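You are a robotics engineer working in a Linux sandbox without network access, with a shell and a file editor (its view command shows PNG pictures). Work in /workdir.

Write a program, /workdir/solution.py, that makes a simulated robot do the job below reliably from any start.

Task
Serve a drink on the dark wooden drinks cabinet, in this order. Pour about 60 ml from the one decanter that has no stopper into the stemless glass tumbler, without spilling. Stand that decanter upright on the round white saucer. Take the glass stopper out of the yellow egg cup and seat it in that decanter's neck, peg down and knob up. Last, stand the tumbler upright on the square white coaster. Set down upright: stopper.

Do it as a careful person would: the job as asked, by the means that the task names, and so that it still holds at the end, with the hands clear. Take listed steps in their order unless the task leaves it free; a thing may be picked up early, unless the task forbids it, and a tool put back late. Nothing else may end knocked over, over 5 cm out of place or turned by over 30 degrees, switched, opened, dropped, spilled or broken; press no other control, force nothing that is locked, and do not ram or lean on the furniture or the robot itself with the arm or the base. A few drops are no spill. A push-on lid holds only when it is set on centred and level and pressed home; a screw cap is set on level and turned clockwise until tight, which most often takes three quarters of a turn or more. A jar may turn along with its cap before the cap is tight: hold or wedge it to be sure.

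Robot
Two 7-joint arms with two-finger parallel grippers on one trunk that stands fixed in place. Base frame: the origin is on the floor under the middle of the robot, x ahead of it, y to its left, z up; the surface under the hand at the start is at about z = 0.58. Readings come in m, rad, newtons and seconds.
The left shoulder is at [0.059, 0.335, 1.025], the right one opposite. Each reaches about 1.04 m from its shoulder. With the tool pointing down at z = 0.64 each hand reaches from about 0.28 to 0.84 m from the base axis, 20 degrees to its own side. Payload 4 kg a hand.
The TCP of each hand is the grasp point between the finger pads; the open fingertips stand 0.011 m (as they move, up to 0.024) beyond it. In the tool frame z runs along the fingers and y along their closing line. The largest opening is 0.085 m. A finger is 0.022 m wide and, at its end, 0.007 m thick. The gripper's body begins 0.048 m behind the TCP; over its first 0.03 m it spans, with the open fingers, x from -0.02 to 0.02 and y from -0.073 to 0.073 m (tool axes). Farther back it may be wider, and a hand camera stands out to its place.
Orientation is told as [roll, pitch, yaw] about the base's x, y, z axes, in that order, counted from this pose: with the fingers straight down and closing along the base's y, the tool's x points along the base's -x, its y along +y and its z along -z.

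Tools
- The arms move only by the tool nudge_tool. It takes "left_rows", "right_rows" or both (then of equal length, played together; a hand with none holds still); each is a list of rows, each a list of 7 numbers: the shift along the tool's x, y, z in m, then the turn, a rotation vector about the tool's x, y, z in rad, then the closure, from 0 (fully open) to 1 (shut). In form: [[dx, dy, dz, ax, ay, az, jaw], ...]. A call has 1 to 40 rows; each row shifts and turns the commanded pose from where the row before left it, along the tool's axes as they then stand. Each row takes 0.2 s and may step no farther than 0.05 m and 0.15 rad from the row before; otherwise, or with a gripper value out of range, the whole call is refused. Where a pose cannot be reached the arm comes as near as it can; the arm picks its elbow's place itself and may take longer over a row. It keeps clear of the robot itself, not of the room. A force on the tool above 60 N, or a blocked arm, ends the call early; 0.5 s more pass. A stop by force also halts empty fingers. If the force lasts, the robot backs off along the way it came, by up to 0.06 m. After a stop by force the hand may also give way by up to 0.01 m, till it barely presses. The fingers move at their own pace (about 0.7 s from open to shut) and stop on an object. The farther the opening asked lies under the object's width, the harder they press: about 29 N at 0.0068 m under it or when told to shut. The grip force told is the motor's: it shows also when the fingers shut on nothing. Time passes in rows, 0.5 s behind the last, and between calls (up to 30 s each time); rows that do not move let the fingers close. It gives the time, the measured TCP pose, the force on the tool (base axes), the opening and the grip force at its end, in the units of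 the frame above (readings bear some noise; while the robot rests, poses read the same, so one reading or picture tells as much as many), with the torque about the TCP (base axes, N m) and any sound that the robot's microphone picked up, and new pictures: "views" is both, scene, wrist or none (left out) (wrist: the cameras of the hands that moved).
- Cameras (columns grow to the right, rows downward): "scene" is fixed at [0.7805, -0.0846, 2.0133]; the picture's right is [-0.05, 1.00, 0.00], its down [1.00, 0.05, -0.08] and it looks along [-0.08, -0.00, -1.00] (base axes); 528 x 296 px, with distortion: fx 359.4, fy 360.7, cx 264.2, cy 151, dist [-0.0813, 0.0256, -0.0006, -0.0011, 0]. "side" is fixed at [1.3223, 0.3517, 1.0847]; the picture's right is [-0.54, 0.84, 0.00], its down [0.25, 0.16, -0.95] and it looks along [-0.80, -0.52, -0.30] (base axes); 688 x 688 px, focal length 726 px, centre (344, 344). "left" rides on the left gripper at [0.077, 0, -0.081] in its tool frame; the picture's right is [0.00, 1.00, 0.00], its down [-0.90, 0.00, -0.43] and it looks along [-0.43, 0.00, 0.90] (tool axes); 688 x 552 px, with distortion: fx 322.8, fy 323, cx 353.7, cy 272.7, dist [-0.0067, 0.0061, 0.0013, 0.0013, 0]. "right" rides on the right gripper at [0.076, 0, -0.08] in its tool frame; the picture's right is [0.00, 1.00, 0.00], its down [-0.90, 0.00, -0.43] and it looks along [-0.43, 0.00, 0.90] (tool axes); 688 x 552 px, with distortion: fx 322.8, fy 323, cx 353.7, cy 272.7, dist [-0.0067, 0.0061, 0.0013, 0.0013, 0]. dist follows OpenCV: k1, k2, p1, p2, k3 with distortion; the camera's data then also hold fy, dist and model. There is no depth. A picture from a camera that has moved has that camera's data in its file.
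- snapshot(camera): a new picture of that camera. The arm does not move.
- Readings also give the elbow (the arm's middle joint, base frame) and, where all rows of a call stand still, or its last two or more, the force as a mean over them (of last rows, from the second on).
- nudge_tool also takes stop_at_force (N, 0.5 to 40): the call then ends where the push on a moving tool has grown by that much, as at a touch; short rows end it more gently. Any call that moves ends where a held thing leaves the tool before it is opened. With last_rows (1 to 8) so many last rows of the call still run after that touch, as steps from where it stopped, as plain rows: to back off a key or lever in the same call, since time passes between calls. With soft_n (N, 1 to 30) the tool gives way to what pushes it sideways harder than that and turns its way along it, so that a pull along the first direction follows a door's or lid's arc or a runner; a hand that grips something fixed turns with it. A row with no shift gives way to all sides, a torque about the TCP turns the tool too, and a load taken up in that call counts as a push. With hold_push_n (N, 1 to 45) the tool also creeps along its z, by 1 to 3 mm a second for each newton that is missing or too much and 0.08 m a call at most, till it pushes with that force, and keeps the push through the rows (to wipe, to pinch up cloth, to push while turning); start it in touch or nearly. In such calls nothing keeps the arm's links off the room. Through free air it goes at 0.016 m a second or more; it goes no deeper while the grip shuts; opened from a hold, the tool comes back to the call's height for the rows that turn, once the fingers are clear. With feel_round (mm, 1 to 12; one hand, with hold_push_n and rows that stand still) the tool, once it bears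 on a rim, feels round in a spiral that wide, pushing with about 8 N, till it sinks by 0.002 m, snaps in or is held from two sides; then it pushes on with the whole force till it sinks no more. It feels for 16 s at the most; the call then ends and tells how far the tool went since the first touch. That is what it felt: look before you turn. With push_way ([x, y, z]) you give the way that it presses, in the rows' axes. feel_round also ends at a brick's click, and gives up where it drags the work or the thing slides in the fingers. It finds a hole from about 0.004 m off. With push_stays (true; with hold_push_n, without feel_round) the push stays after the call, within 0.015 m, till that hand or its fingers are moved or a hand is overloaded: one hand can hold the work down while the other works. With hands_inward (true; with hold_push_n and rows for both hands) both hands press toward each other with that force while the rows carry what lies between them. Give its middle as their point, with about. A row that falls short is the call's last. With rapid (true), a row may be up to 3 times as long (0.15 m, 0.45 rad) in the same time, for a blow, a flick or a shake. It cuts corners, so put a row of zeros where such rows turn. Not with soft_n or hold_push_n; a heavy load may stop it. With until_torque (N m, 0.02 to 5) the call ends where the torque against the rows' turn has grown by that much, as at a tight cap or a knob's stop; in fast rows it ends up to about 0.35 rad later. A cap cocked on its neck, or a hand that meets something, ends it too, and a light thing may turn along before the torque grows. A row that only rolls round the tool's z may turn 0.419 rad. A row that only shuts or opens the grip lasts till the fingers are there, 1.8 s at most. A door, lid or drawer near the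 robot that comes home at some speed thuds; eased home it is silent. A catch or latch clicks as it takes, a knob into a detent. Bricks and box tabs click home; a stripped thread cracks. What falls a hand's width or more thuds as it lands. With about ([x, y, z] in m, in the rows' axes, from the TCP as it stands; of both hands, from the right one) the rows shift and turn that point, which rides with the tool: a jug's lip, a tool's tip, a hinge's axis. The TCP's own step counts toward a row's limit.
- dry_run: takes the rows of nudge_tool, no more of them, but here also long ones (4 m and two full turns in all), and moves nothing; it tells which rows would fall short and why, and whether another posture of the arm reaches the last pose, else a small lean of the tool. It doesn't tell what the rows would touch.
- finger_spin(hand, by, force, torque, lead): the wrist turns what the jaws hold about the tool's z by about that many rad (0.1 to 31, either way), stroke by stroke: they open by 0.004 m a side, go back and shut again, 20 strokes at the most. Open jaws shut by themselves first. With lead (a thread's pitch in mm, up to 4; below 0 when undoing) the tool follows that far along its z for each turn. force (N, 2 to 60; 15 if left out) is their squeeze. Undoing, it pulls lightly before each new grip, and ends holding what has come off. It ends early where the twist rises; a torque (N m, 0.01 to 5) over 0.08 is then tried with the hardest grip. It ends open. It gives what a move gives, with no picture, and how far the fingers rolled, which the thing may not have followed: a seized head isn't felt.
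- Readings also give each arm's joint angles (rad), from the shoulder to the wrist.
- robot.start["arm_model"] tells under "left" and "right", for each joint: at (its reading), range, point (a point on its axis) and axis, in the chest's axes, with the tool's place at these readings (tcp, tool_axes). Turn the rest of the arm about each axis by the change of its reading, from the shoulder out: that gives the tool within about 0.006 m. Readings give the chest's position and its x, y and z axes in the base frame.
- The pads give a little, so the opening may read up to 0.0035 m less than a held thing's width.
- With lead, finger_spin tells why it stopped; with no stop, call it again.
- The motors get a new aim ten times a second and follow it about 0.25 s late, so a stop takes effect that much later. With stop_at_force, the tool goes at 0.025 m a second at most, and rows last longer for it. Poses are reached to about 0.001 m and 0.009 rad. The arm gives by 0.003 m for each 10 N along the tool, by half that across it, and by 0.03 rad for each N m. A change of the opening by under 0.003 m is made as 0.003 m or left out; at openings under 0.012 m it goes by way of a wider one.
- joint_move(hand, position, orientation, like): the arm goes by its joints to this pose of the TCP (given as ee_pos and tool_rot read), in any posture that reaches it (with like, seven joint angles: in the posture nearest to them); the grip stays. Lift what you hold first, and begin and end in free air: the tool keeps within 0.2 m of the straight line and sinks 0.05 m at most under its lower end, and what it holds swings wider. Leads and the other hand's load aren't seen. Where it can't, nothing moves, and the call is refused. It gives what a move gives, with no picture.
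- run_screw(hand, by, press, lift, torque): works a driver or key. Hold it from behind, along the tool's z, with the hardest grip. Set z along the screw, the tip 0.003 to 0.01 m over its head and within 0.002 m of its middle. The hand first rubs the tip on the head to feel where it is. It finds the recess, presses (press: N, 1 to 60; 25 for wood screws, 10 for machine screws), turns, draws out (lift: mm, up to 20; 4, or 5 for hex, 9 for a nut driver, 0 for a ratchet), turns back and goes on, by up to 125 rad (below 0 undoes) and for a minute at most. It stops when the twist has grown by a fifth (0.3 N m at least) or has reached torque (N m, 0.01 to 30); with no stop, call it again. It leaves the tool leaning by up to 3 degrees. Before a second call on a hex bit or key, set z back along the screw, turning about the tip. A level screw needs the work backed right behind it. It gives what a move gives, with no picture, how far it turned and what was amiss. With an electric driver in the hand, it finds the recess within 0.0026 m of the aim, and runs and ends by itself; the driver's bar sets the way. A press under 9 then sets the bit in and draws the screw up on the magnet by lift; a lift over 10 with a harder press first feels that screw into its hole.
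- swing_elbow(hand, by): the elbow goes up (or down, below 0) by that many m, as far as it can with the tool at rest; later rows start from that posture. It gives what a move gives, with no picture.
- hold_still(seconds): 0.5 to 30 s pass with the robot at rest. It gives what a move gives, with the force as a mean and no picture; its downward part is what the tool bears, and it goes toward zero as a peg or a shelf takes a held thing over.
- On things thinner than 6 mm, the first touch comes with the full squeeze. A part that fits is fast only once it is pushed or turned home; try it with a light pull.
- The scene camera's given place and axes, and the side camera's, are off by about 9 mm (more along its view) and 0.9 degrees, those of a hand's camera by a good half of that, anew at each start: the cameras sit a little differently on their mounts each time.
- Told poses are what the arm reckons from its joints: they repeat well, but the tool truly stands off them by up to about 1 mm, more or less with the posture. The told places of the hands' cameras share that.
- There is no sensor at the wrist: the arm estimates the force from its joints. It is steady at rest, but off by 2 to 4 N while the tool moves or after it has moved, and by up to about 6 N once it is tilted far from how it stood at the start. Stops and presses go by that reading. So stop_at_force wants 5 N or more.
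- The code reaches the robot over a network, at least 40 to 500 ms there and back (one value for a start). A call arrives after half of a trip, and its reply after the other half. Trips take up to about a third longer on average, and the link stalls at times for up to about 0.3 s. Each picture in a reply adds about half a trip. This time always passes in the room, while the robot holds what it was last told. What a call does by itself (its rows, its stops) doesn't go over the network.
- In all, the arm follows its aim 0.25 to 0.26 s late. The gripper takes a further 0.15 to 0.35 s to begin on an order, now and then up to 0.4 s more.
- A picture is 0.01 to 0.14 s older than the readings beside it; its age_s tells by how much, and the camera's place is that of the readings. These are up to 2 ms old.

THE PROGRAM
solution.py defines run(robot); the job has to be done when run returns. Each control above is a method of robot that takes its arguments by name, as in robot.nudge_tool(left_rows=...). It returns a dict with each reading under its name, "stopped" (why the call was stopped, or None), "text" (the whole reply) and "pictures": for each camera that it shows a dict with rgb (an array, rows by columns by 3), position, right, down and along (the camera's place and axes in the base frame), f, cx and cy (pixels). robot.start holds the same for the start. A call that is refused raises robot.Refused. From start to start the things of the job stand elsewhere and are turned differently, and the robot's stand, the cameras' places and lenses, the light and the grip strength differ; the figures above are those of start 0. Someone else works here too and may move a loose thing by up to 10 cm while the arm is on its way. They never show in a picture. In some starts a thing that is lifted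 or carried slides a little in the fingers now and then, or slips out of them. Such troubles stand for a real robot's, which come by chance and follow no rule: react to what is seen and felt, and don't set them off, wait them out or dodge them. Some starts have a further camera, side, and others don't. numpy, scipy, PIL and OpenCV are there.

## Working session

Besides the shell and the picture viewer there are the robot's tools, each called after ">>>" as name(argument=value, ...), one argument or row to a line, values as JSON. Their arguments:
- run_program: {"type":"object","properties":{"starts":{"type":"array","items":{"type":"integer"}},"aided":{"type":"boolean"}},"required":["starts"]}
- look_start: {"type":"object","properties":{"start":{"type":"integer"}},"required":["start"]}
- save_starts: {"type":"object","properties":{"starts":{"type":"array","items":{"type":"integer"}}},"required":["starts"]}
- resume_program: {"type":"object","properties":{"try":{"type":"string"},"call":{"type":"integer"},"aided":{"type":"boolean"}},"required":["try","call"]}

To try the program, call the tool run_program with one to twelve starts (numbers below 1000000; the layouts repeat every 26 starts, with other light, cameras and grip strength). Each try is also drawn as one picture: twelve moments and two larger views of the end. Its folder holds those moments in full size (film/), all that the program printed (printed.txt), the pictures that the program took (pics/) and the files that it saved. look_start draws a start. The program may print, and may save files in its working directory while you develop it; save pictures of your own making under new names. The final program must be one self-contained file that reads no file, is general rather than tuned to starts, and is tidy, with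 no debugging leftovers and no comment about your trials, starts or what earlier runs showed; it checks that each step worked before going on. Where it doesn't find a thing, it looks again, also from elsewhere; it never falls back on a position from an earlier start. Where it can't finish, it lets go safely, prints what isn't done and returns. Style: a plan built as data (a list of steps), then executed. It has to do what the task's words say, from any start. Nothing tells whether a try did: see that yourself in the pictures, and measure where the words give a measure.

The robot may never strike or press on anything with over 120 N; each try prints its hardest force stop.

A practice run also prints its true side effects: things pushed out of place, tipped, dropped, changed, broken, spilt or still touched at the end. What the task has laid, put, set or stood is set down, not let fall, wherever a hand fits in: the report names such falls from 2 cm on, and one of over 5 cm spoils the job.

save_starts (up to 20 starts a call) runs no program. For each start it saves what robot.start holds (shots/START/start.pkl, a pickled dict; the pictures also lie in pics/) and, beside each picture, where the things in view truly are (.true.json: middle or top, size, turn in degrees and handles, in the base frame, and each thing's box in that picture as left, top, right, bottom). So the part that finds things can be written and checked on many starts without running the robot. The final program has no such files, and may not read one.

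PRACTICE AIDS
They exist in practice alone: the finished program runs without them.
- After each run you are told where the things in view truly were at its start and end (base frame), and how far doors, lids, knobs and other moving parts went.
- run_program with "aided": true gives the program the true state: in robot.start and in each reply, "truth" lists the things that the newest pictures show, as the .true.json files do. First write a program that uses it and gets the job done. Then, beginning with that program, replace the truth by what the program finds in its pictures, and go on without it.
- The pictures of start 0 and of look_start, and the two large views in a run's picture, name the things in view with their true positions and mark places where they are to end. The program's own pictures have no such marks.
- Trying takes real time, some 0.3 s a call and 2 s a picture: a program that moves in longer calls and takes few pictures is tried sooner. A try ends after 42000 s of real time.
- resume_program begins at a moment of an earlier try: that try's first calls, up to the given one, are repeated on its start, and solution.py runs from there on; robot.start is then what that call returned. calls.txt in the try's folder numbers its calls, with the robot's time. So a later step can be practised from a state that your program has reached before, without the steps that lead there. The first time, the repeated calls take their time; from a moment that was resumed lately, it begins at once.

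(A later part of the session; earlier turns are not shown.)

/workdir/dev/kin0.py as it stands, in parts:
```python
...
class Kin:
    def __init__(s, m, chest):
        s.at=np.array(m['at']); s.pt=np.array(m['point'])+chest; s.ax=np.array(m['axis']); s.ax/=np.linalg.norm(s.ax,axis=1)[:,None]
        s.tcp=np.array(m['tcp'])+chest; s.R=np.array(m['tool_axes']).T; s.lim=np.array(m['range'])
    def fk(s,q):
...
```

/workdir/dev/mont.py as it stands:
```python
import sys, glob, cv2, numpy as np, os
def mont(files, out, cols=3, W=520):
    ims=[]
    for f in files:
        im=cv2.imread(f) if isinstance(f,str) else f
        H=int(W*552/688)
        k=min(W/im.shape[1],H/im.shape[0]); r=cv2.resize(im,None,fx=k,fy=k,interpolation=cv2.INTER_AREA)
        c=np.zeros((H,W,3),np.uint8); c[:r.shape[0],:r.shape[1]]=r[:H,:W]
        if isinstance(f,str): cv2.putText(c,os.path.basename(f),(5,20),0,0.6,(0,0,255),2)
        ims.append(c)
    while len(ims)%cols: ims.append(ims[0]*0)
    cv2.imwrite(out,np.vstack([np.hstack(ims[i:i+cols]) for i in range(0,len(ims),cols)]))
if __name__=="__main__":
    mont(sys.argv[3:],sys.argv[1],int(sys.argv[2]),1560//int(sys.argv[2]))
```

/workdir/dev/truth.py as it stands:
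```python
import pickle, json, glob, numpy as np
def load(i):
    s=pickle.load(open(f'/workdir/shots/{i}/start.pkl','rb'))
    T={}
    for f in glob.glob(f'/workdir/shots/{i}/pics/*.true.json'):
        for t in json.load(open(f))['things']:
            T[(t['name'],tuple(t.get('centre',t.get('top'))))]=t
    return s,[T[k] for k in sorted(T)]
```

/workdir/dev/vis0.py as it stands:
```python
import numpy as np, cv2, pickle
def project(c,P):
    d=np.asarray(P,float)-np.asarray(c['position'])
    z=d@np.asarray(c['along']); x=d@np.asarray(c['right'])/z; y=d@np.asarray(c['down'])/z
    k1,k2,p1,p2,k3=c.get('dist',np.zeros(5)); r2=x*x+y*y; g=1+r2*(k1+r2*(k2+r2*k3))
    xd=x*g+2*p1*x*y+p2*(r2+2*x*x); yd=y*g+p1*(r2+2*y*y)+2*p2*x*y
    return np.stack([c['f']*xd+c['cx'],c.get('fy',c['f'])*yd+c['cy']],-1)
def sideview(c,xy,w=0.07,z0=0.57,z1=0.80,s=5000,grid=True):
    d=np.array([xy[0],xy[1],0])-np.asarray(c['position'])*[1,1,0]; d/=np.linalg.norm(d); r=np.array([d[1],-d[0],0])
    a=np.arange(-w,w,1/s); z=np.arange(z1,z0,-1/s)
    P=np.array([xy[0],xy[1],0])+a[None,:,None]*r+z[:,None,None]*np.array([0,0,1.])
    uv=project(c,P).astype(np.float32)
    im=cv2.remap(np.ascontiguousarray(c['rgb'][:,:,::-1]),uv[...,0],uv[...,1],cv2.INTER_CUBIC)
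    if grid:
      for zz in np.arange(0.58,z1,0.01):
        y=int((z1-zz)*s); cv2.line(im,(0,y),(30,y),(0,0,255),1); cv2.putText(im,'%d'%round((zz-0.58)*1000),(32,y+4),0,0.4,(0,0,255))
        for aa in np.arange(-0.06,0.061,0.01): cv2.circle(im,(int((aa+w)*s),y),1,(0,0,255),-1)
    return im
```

View /tmp/m0.png

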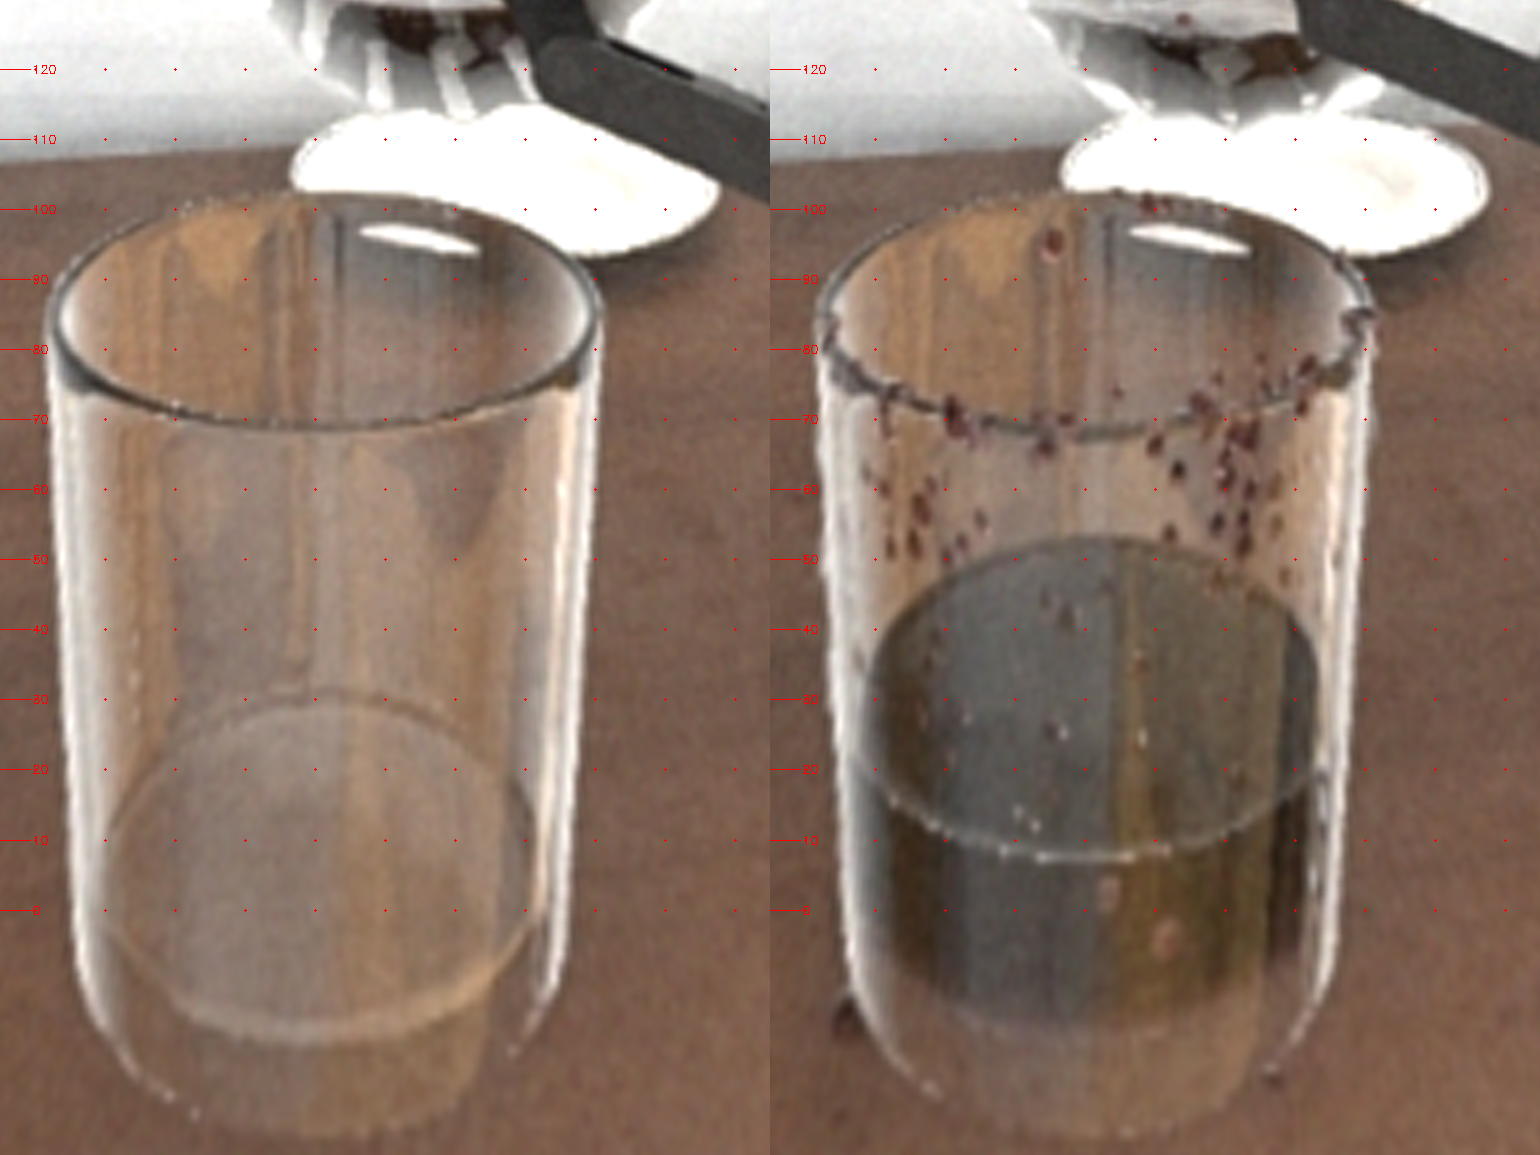

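View /tmp/m1.png

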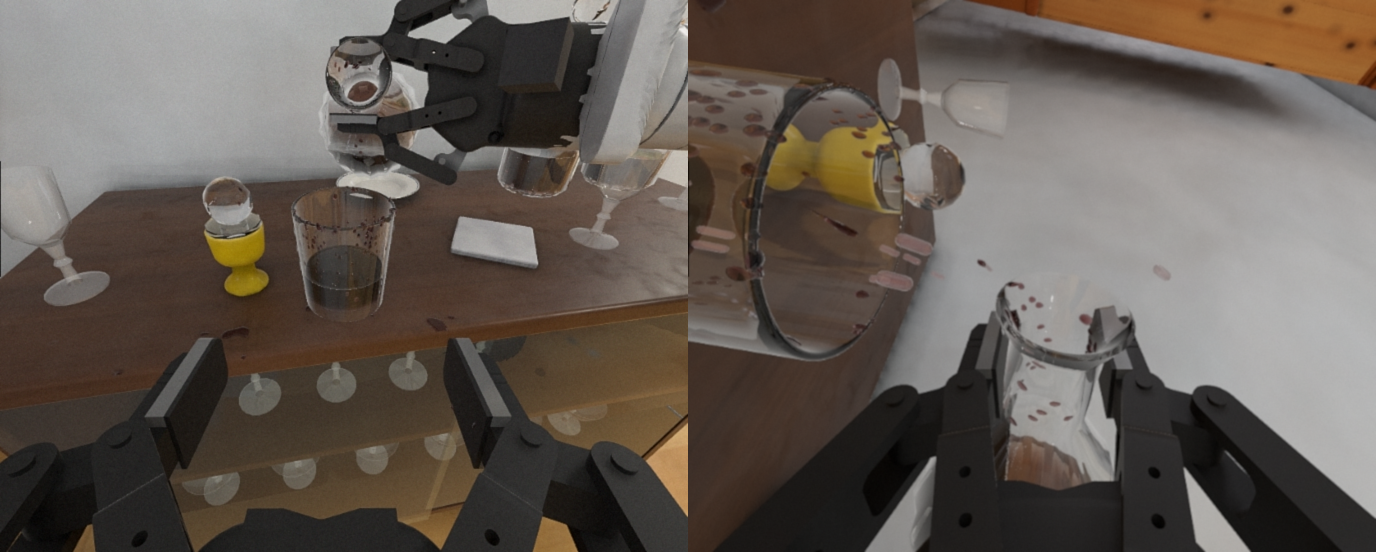

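```bash
cd /workdir; cat >> dev/truth.py <<'E'
def frame(T):
    g=lambda n:[t for t in T if t['name']==n]
    a=np.radians(g('sherry glass')[0]['yaw']); R=np.array([[np.cos(a),-np.sin(a)],[np.sin(a),np.cos(a)]])
    b=g('brandy decanter stopper')+g('brandy decanter')
    o=np.array(b[0]['centre'][:2]) if b else np.array(g('sherry decanter stopper')[0]['centre'][:2])-R@[-0.19,0.44]
    return o,R
E
cat > /tmp/m.py <<'E'
import sys; sys.path.insert(0,'/workdir/dev')
from vis0 import *; from truth import *
acc=[]
s_=1000
u=np.arange(0.25,-0.45,-1/s_); v=np.arange(0.85,-0.4,-1/s_)
UV=np.stack(np.meshgrid(u,v,indexing='ij'),-1)
for i in range(26):
    s,T=load(i); o,R=frame(T)
    P=np.concatenate([UV@R.T+o,np.full(UV.shape[:2]+(1,),0.58)],-1)
    c=s['pictures']['scene']; uv=project(c,P).astype(np.float32)
    acc.append(cv2.remap(c['rgb'][:,:,::-1].copy(),uv[...,0],uv[...,1],cv2.INTER_CUBIC))
im=np.median(acc,0).astype(np.uint8)
for a in np.arange(-0.4,0.25,0.05):
  for b in np.arange(-0.35,0.85,0.05): cv2.circle(im,(int(round((0.85-b)*s_)),int(round((0.25-a)*s_))),1 if abs(a*b)>1e-6 else 3,(0,0,255),-1)
cv2.imwrite('/tmp/m0.png',im)
# side pictures with chair box
def box(im,c,o,R,C,z,col):
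    for zz in z:
        P=np.array([[*(R@np.array(p)+o),zz] for p in C]); P=np.concatenate([np.linspace(P[k],P[(k+1)%len(P)],40) for k in range(len(P))])
        ok=(P-c['position'])@c['along']>0.05
        for p in project(c,P[ok]): 
            if np.abs(p).max()<2000: cv2.circle(im,(int(p[0]),int(p[1])),1,col,-1)
for i in range(26):
    s,T=load(i); o,R=frame(T); c=s['pictures']['side']
    print(i,np.round(R.T@(c['position'][:2]-o),2),np.round(R.T@c['along'][:2],2),'robot',np.round(R.T@(-o),2))
E
python3 /tmp/m.py; python3 dev/mont.py /tmp/m1.png 3 shots/{1,25,2,24,10,16}/pics/000_side.png
```

```text
0 [-0.01  1.07] [-0.2  -0.93] robot [-0.7  -0.11]
1 [-0.18 -0.56] [-0.06  0.89] robot [-0.7  -0.11]
2 [-0.56  1.1 ] [ 0.49 -0.83] robot [-0.75 -0.06]
3 [-0.07  1.06] [-0.14 -0.91] robot [-0.65 -0.16]
4 [-0.64  0.89] [ 0.57 -0.72] robot [-0.75 -0.11]
5 [-0.61  1.02] [ 0.48 -0.83] robot [-0.7  -0.11]
6 [-0.94  0.55] [ 0.9  -0.24] robot [-0.75 -0.06]
7 [-0.58  1.05] [ 0.48 -0.84] robot [-0.7  -0.16]
8 [-1.29  0.75] [ 0.89 -0.43] robot [-0.75 -0.11]
9 [-1.25  0.62] [ 0.92 -0.23] robot [-0.7  -0.06]
10 [-0.62  1.26] [ 0.37 -0.85] robot [-0.75 -0.11]
11 [-0.5   1.04] [ 0.4  -0.85] robot [-0.7  -0.11]
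12 [-0.82  0.83] [ 0.74 -0.63] robot [-0.7  -0.16]
13 [-0.54  1.03] [ 0.48 -0.85] robot [-0.7  -0.06]
14 [-0.16  1.08] [ 0.04 -0.91] robot [-0.75 -0.11]
15 [-0.63  1.  ] [ 0.56 -0.81] robot [-0.75 -0.11]
16 [-0.91  1.21] [ 0.61 -0.76] robot [-0.75 -0.06]
17 [-0.43  1.  ] [ 0.26 -0.88] robot [-0.75 -0.11]
18 [-0.39  1.1 ] [ 0.36 -0.87] robot [-0.65 -0.16]
19 [-0.47  1.09] [ 0.31 -0.9 ] robot [-0.7  -0.11]
20 [-0.35  0.99] [ 0.27 -0.86] robot [-0.7  -0.11]
21 [-0.2   1.37] [ 0.05 -0.93] robot [-0.65 -0.16]
22 [-0.51  1.11] [ 0.42 -0.89] robot [-0.7  -0.16]
23 [-0.51  1.  ] [ 0.4  -0.83] robot [-0.7  -0.16]
24 [-1.2   0.67] [ 0.86 -0.33] robot [-0.65 -0.11]
25 [-0.33 -0.49] [0.1  0.89] robot [-0.75  0.04]
```

View /tmp/m0.png

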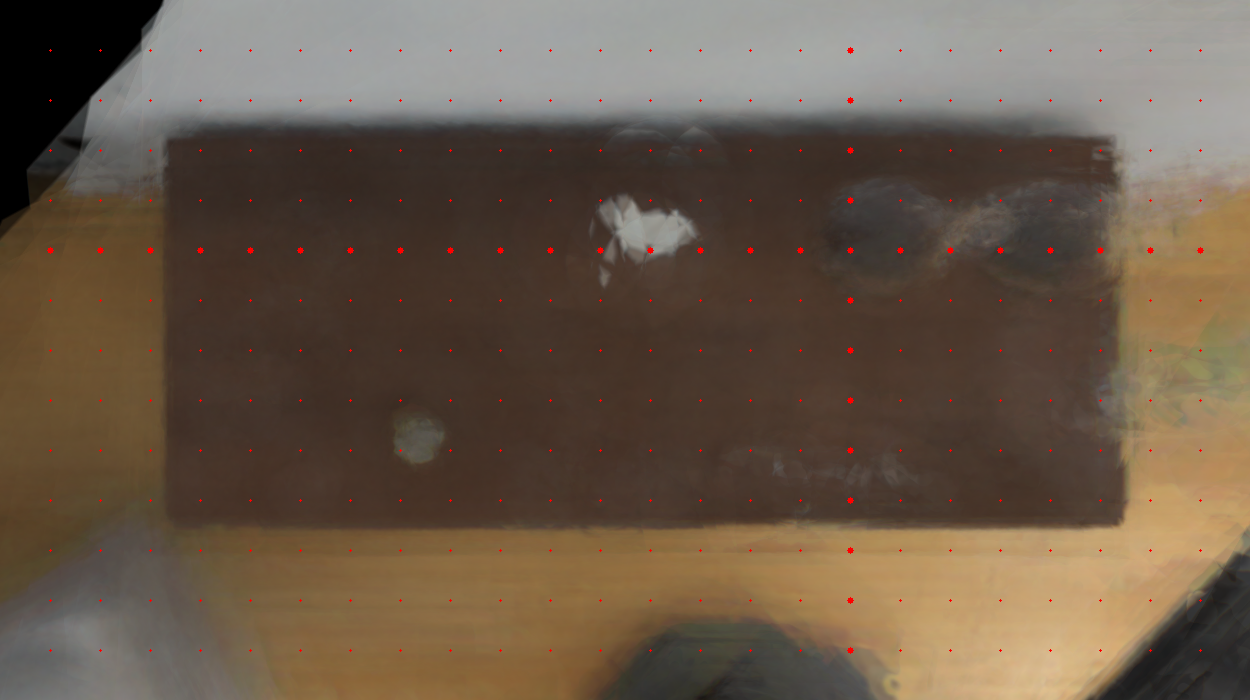

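View /tmp/m1.png

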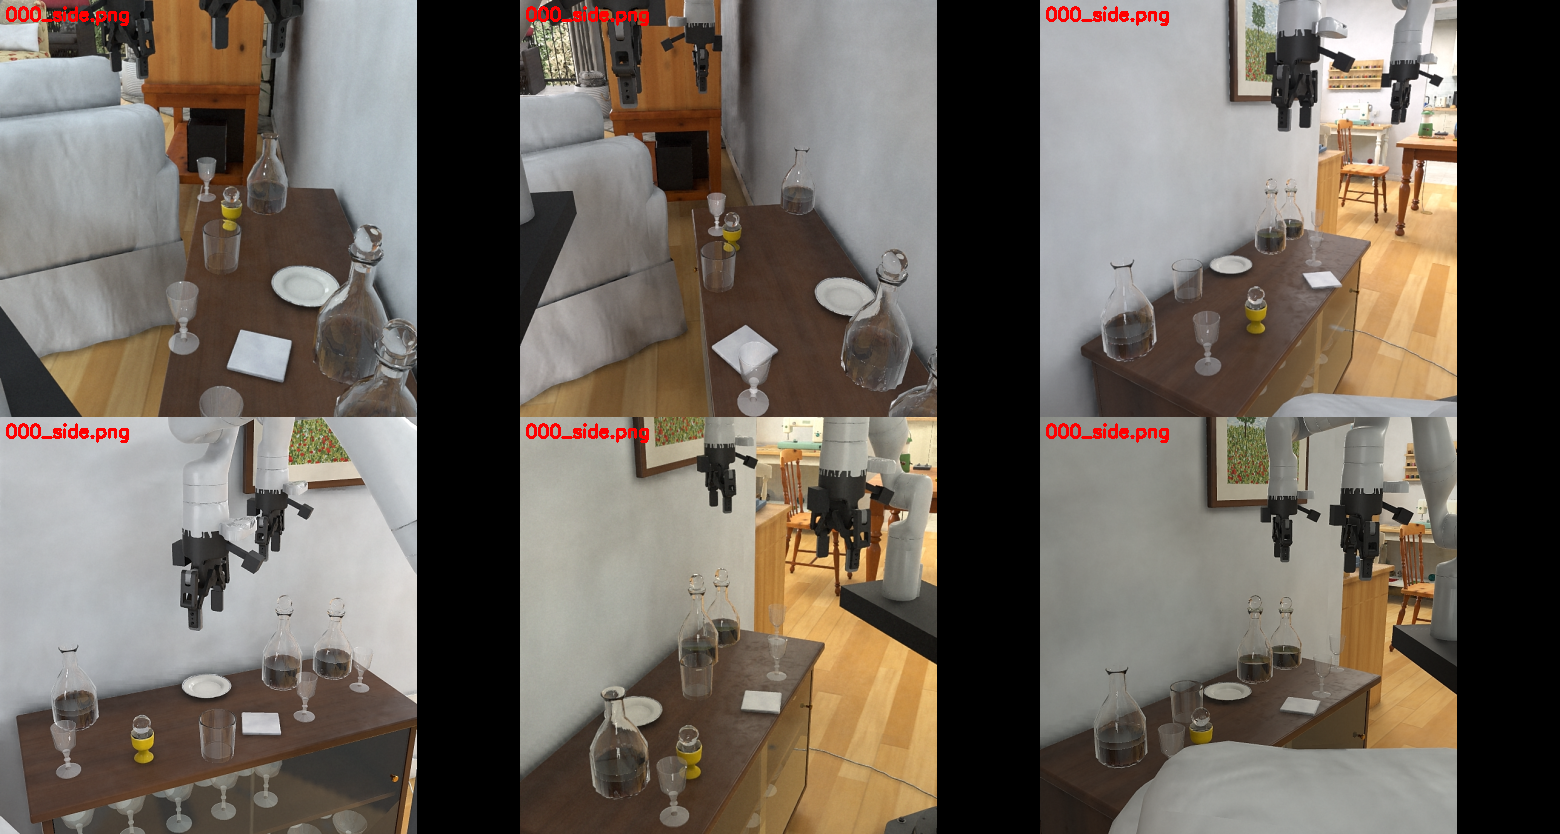

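```bash
cd /workdir; cat > /tmp/m.py <<'E'
import sys; sys.path.insert(0,'/workdir/dev')
from vis0 import *; from truth import *
cams=[]
for i in range(26):
    s,T=load(i); o,R=frame(T)
    for n in ('scene','left','side'):
        c=dict(s['pictures'][n]); R3=np.eye(3); R3[:2,:2]=R
        c['position']=R3.T@(c['position']-[*o,0])
        for k in('right','down','along'): c[k]=R3.T@c[k]
        c['n']=n; cams.append(c)
# plane sweep over height using chroma: fraction of scene views that see "grey/white fabric" at that voxel
u=np.arange(0.2,-1.4,-0.01); v=np.arange(1.6,-0.6,-0.01)
UV=np.stack(np.meshgrid(u,v,indexing='ij'),-1)
tiles=[]
for z in (0.3,0.6,0.7,0.8,0.85,0.9):
    P=np.concatenate([UV,np.full(UV.shape[:2]+(1,),z)],-1)
    num=np.zeros(UV.shape[:2]); den=num+1e-6
    for c in cams:
        d=P-c['position']; zz=d@c['along']; uv=project(c,P).astype(np.float32); H,W=c['rgb'].shape[:2]
        ok=(zz>0.1)&(uv[...,0]>0)&(uv[...,0]<W)&(uv[...,1]>0)&(uv[...,1]<H)&(np.hypot(d@c['right'],d@c['down'])<1.5*zz)
        im=cv2.remap(c['rgb'],uv[...,0],uv[...,1],cv2.INTER_LINEAR).astype(float)
        wood=(im[...,0]-im[...,2])/(im.sum(-1)+30)>0.09
        num+=ok&wood; den+=ok
    f=(num/den); t=cv2.resize(np.clip(255-f*255*5,0,255).astype(np.uint8)*(den>3),None,fx=2.3,fy=2.3,interpolation=cv2.INTER_NEAREST); t=cv2.cvtColor(t,cv2.COLOR_GRAY2BGR)
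    for a in np.arange(-1.4,0.21,0.2):
        for b in np.arange(-0.6,1.61,0.2): cv2.circle(t,(int((1.6-b)*230),int((0.2-a)*230)),2 if abs(a*b)>1e-6 else 4,(0,0,255),-1)
    cv2.putText(t,str(z),(5,20),0,0.7,(255,0,0),2); tiles.append(t)
cv2.imwrite('/tmp/m0.png',np.vstack([np.hstack(tiles[:3]),np.hstack(tiles[3:])]))
# lines drawn over chosen pictures
def draw(c,lines):
    im=c['rgb'][:,:,::-1].copy()
    for (a,b,col) in lines:
        P=np.linspace(a,b,60); d=P-c['position']; ok=(d@c['along']>0.05)&(np.hypot(d@c['right'],d@c['down'])<1.5*(d@c['along']))
        for p in project(c,P[ok]): cv2.circle(im,(int(p[0]),int(p[1])),1,col,-1)
    return im
pickle.dump(cams,open('/tmp/cams.pkl','wb'))
E
python3 /tmp/m.py
```

```text
(no output)
```

View /tmp/m0.png

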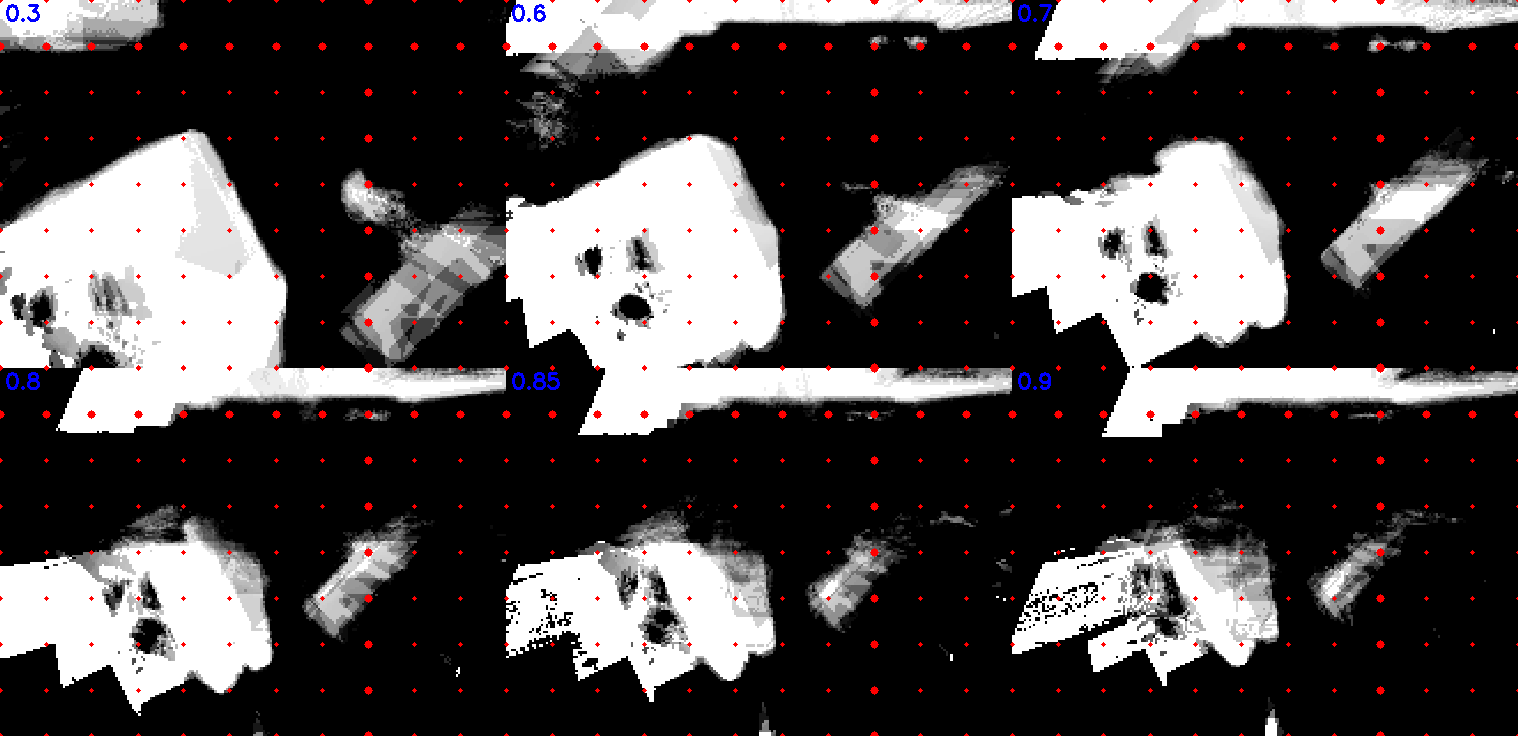

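```bash
cd /workdir; mkdir -p src; cat > src/a_head.py <<'E'
"""Serve a drink on the drinks cabinet.

The program finds the cabinet in the scene picture, surveys its top with the hand cameras and
finds each thing by the outline that its shape must have there. Every motion is tried out on a
model of the arms (reach, joint ranges, shoulder torque, clearance) before it is made. One hand
pours while the other one watches the level in the tumbler. The job itself is the list PLAN.

Lengths are in metres, in the base frame. Headings, dips, tilts and swivels are in degrees.
"""
import warnings
from collections import namedtuple
from dataclasses import dataclass, field, replace
from itertools import product

import cv2
import numpy as np
from scipy.optimize import least_squares
from scipy.spatial.transform import Rotation

HANDS = ("left", "right")
UP = np.array([0.0, 0.0, 1.0])
TOP = 0.58                          # height of the cabinet's top
CABINET = np.array([0.20, 0.48])    # half its depth and half its length


class Trouble(Exception):
    """A step cannot go on as planned."""


# ------------------------------------------------------------------------------------ geometry

TOOL_DOWN = np.diag([-1.0, 1.0, -1.0])


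def unit(v):
    return v / np.linalg.norm(v, axis=-1, keepdims=True)


def dot(a, b):
    return np.sum(a * b, axis=-1)


def apart(a, b):
    """Distance between two places, seen from above."""
    return float(np.hypot(a[0] - b[0], a[1] - b[1]))


def at_height(place, z):
    return np.array([place[0], place[1], z])


def level(heading):
    return np.array([np.cos(np.radians(heading)), np.sin(np.radians(heading)), 0.0])


def bearing(v):
    return float(np.degrees(np.arctan2(v[1], v[0])))


def turn(vector):
    return cv2.Rodrigues(np.asarray(vector, float))[0]


def turn_between(a, b):
    """Rotation vector, in the axes of a, that takes a to b."""
    return Rotation.from_matrix(np.swapaxes(a, -1, -2) @ b).as_rotvec()


def facing(heading, dip):
    """Tool axes with the fingers along the heading, dipped, closing level, the camera on top."""
    h, d = np.radians(heading), np.radians(dip)
    ch, sh, cd, sd = np.cos(h), np.sin(h), np.cos(d), np.sin(d)
    return np.array([[ch * sd, sh, ch * cd], [sh * sd, -ch, sh * cd], [cd, 0.0, -sd]])


def axes_of(angles):
    return Rotation.from_euler("xyz", angles).as_matrix() @ TOOL_DOWN


def angles_of(axes):
    with warnings.catch_warnings():
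        warnings.simplefilter("ignore")
        return Rotation.from_matrix(axes @ TOOL_DOWN).as_euler("xyz")


def ring(radius, z, count):
    a = np.linspace(0, 2 * np.pi, count, endpoint=False)
    return np.column_stack([radius * np.cos(a), radius * np.sin(a), np.full(count, z)])


E
cat > src/c_arm.py <<'E'
# ------------------------------------------------------------------------------------ the arms

# Balls that cover the hand: x, y, z in the tool frame, the radius, and how far y follows the jaw.
HAND_BALLS = np.array(
    [(0, 0, z, 0.047, 0) for z in (-0.26, -0.215, -0.17, -0.125)]
    + [(0, 0, -0.085, 0.038, 0), (0.086, 0, -0.098, 0.027, 0), (-0.048, 0, -0.118, 0.028, 0)]
    + [(x, side * y, z, r, side * follows) for side in (-1, 1) for x, y, z, r, follows in (
        (0.055, 0.026, -0.158, 0.027, 0), (0, 0.040, -0.066, 0.024, 0.25), (0, 0.014, -0.036, 0.016, 0.9),
        (0, 0.003, -0.012, 0.012, 1), (0, 0.003, 0.008, 0.012, 1))])
# Balls that cover the links: from which joint to which, how far along, and the radius.
LINK_BALLS = [(1, 3, t, 0.055) for t in (0.4, 0.6, 0.8)] + [(1, 3, 1.0, 0.066)] + [
    (3, 5, t, 0.05) for t in (0.25, 0.5, 0.75)] + [(3, 5, 1.0, 0.056)]
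# Masses of the links and the hand (kg), placed the same way; 7 stands for the TCP.
LINK_MASSES = [(1, 3, 0.51, 2.33), (3, 5, 0.50, 1.61), (5, 7, 0.45, 2.18)]
SHOULDER_TORQUE = 34.8              # N m that the shoulder lifts with, reckoned by these masses
OPENING = 0.085


class Arm:
    """Kinematics of one arm, for many postures at a time (the first axis of every array)."""

    def __init__(self, model, chest):
        self.rest = np.array(model["at"])
        self.low, self.high = np.array(model["range"]).T
        self.points = np.vstack([model["point"], model["tcp"]]) + chest
        self.axes = unit(np.array(model["axis"]))
        self.tool = np.array(model["tool_axes"]).T
        self.skews = [np.cross(np.eye(3), axis) for axis in self.axes]
        points, axes, tool = self.forward(np.zeros((1, 7)))
        self.upright_tool = tool[0]
        self.senses = np.sign(axes[0].sum(axis=1))
        self.shoulder = at_height(points[0, 0], points[0, 1, 2])
        self.lengths = np.diff(points[0, 1::2, 2])

    def forward(self, q):
        """Joint points with the TCP last, joint axes, and the tool's axes."""
        axes_now = np.tile(np.eye(3), (len(q), 1, 1))
        points, axes = [np.tile(self.points[0], (len(q), 1))], []
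        for i, skew in enumerate(self.skews):
            a = (q[:, i] - self.rest[i])[:, None, None]
            axes.append(axes_now @ self.axes[i])
            axes_now = axes_now @ (np.eye(3) + np.sin(a) * skew + (1 - np.cos(a)) * (skew @ skew))
            points.append(points[-1] + axes_now @ (self.points[i + 1] - self.points[i]))
        return np.stack(points, 1), np.stack(axes, 1), axes_now @ self.tool

    def pose(self, q):
        points, _, tool = self.forward(np.array([q]))
        return points[0, 7], tool[0]

    def elbow_circle(self, wrist):
        """The way to the wrist, and up and left across it."""
        along = unit(wrist - self.shoulder)
        up = unit(UP - along * along[:, 2:])
        return along, up, np.cross(up, along)

    def swivel(self, q):
        """How far the elbow stands round from its highest place, to the left above zero."""
        points = self.forward(q)[0]
        _, up, left = self.elbow_circle(points[:, 5])
        elbow = points[:, 3] - self.shoulder
        return np.degrees(np.arctan2(dot(elbow, left), dot(elbow, up)))

    def approach(self, q, position, axes, rounds=2):
        """The least joint motion to a pose, as the robot makes it; also what is left of the way."""
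        for _ in range(rounds):
            points, joints, tool = self.forward(q)
            error = np.hstack([position - points[:, 7], 0.5 * np.cross(tool, axes, axis=1).sum(axis=2)])
            moves = np.concatenate([np.cross(joints, points[:, 7:] - points[:, :7]), joints], axis=2)
            square = np.swapaxes(moves, 1, 2) @ moves + 1e-5 * np.eye(6)
            q = q + (moves @ np.linalg.solve(square, error[:, :, None]))[:, :, 0]
        return q, np.abs(error).max(axis=1)

    def posture(self, position, axes, swivel, like=None):
        """Joint angles for poses with the elbow at given swivels, and whether they reach."""
        upper, fore, hand = self.lengths
        wrist = position - hand * axes[:, :, 2]
        span = np.linalg.norm(wrist - self.shoulder, axis=1, keepdims=True)
        along, up, left = self.elbow_circle(wrist)
        ahead = np.clip((span ** 2 + upper ** 2 - fore ** 2) / (2 * span), -upper, upper - 1e-4)
        s = np.radians(swivel)[:, None]
        elbow = ahead * along + np.sqrt(upper ** 2 - ahead ** 2) * (np.cos(s) * up + np.sin(s) * left)
        frame, angles = np.tile(np.eye(3), (len(position), 1, 1)), []
        for link in (elbow, wrist - self.shoulder - elbow, axes[:, :, 2]):
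            x, y, z = (unit(link)[:, None] @ frame)[:, 0].T
            pair = np.column_stack([np.arctan2(y, x), np.arctan2(np.hypot(x, y), z)])
            if len(angles) == 4:
                flip = np.cos(pair[:, 0] - (0 if like is None else like[:, 4] * self.senses[4])) < 0
                pair[flip] = pair[flip] * [1, -1] - np.sign(pair[flip]) * [np.pi, 0]
            frame = frame @ Rotation.from_euler("ZY", pair).as_matrix()
            angles += list(pair.T)
        rest = np.swapaxes(frame, 1, 2) @ axes @ self.upright_tool.T
        q = np.column_stack(angles + [np.arctan2(rest[:, 1, 0], rest[:, 0, 0])]) * self.senses
        q, error = self.approach(q, position, axes, rounds=4)
        return q, (error < 0.002) & (span[:, 0] < upper + fore)

    def range_left(self, q):
        """Radians to the nearest end of a joint's range; a straight elbow counts as one."""
        return np.minimum(np.minimum(q - self.low, self.high - q).min(axis=1), q[:, 3] - 0.2)

    @staticmethod
    def balls(points, tool, opening):
        """Middles and radii of the balls that cover arm and hand."""
        links = np.stack([points[:, a] + t * (points[:, b] - points[:, a]) for a, b, t, _ in LINK_BALLS], 1)
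        hand = HAND_BALLS[:, :3] + np.outer(HAND_BALLS[:, 4], [0, opening / 2, 0])
        middles = np.concatenate([links, points[:, 7:] + hand @ np.swapaxes(tool, 1, 2)], axis=1)
        return middles, np.concatenate([[ball[3] for ball in LINK_BALLS], HAND_BALLS[:, 3]])

    @staticmethod
    def shoulder_torque(points, joints, weight, weight_at):
        moment = weight * (weight_at - points[:, 1])
        for a, b, t, mass in LINK_MASSES:
            moment = moment + 9.81 * mass * (points[:, a] + t * (points[:, b] - points[:, a]) - points[:, 1])
        return np.abs(dot(np.cross(moment, UP), joints[:, 1]))


E
cat > /tmp/m.py <<'E'
import sys; sys.path.insert(0,'/workdir/dev')
exec(open('src/a_head.py').read()+open('src/c_arm.py').read())
from vis0 import project; from truth import *
np.set_printoptions(precision=3,suppress=True,linewidth=200)
s,T=load(0)
A={h:Arm(s['arm_model'][h],np.array(s['chest position'])) for h in HANDS}
for h,a in A.items():
    q=np.array([s[h+'_joint angles']]); p,R=a.pose(q[0]); print(a.senses,a.lengths,a.shoulder,a.swivel(q),q,a.posture(p[None],R[None],a.swivel(q)))
a=A['right']
for q,W in (([0.387, 1.604, 0.271, 0.813, -0.183, -0.724, -0.15],5.2),([0.689, 1.962, 1.606, 0.836, -0.607, -0.44, -1.211],10)):
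    P,J,t=a.forward(np.array([q])); print(a.shoulder_torque(P,J,W,P[:,7]))
ims=[]
for i in (24,2):
    s,T=load(i); c=s['pictures']['side']; k=2
    im=cv2.resize(c['rgb'][:,:,::-1],None,fx=k,fy=k)
    for h in HANDS:
        P,J,t=A[h].forward(np.array([s[h+'_joint angles']])); M,r=A[h].balls(P,t,0.085)
        for m,rr in zip(M[0],r):
            z=(m-c['position'])@c['along']
            if z>0.1: cv2.circle(im,tuple((project(c,m)*k).astype(int)),int(k*c['f']*rr/z),(0,0,255),1)
    ims.append(im[:800,450:1230] if i==24 else im[:800,590:1370])
acc=[]
x=np.arange(0.4,-0.2,-0.001); y=np.arange(0.78,-0.78,-0.001); XY=np.stack(np.meshgrid(x,y,indexing='ij'),-1)
for i in (5,6,7,8,11,16,17,20,21):
    s,T=load(i); c=s['pictures']['scene']; uv=project(c,np.concatenate([XY,np.full(XY.shape[:2]+(1,),0.74)],-1)).astype(np.float32)
    acc.append(cv2.remap(c['rgb'][:,:,::-1].copy(),uv[...,0],uv[...,1],cv2.INTER_CUBIC))
im=np.median(acc,0).astype(np.uint8)
for a in np.arange(-0.2,0.4,0.05):
  for b in np.arange(-0.75,0.78,0.05): cv2.circle(im,(int(round((0.78-b)*1000)),int(round((0.4-a)*1000))),1 if abs(a*b)>1e-6 else 3,(0,0,255),-1)
cv2.imwrite('/tmp/m0.png',np.vstack([np.hstack(ims),im[:,:1560]]))
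E
python3 /tmp/m.py
```

```text
[-1.  1.  1.  1.  1.  1.  1.] [0.421 0.314 0.31 ] [0.06  0.33  1.025] [25.134] [[-0.119  0.532 -0.749  1.37   0.36   1.375  2.515]] (array([[-0.14 ,  0.544, -0.793,  1.369,  0.385,  1.383,  2.495]]), array([ True]))
[ 1.  1. -1.  1. -1.  1. -1.] [0.421 0.314 0.31 ] [ 0.06  -0.33   1.025] [-49.629] [[-0.571  0.836 -1.18   1.388  0.77   1.415  2.545]] (array([[-0.576,  0.848, -1.203,  1.388,  0.787,  1.426,  2.533]]), array([ True]))
[34.431]
[35.881]
```

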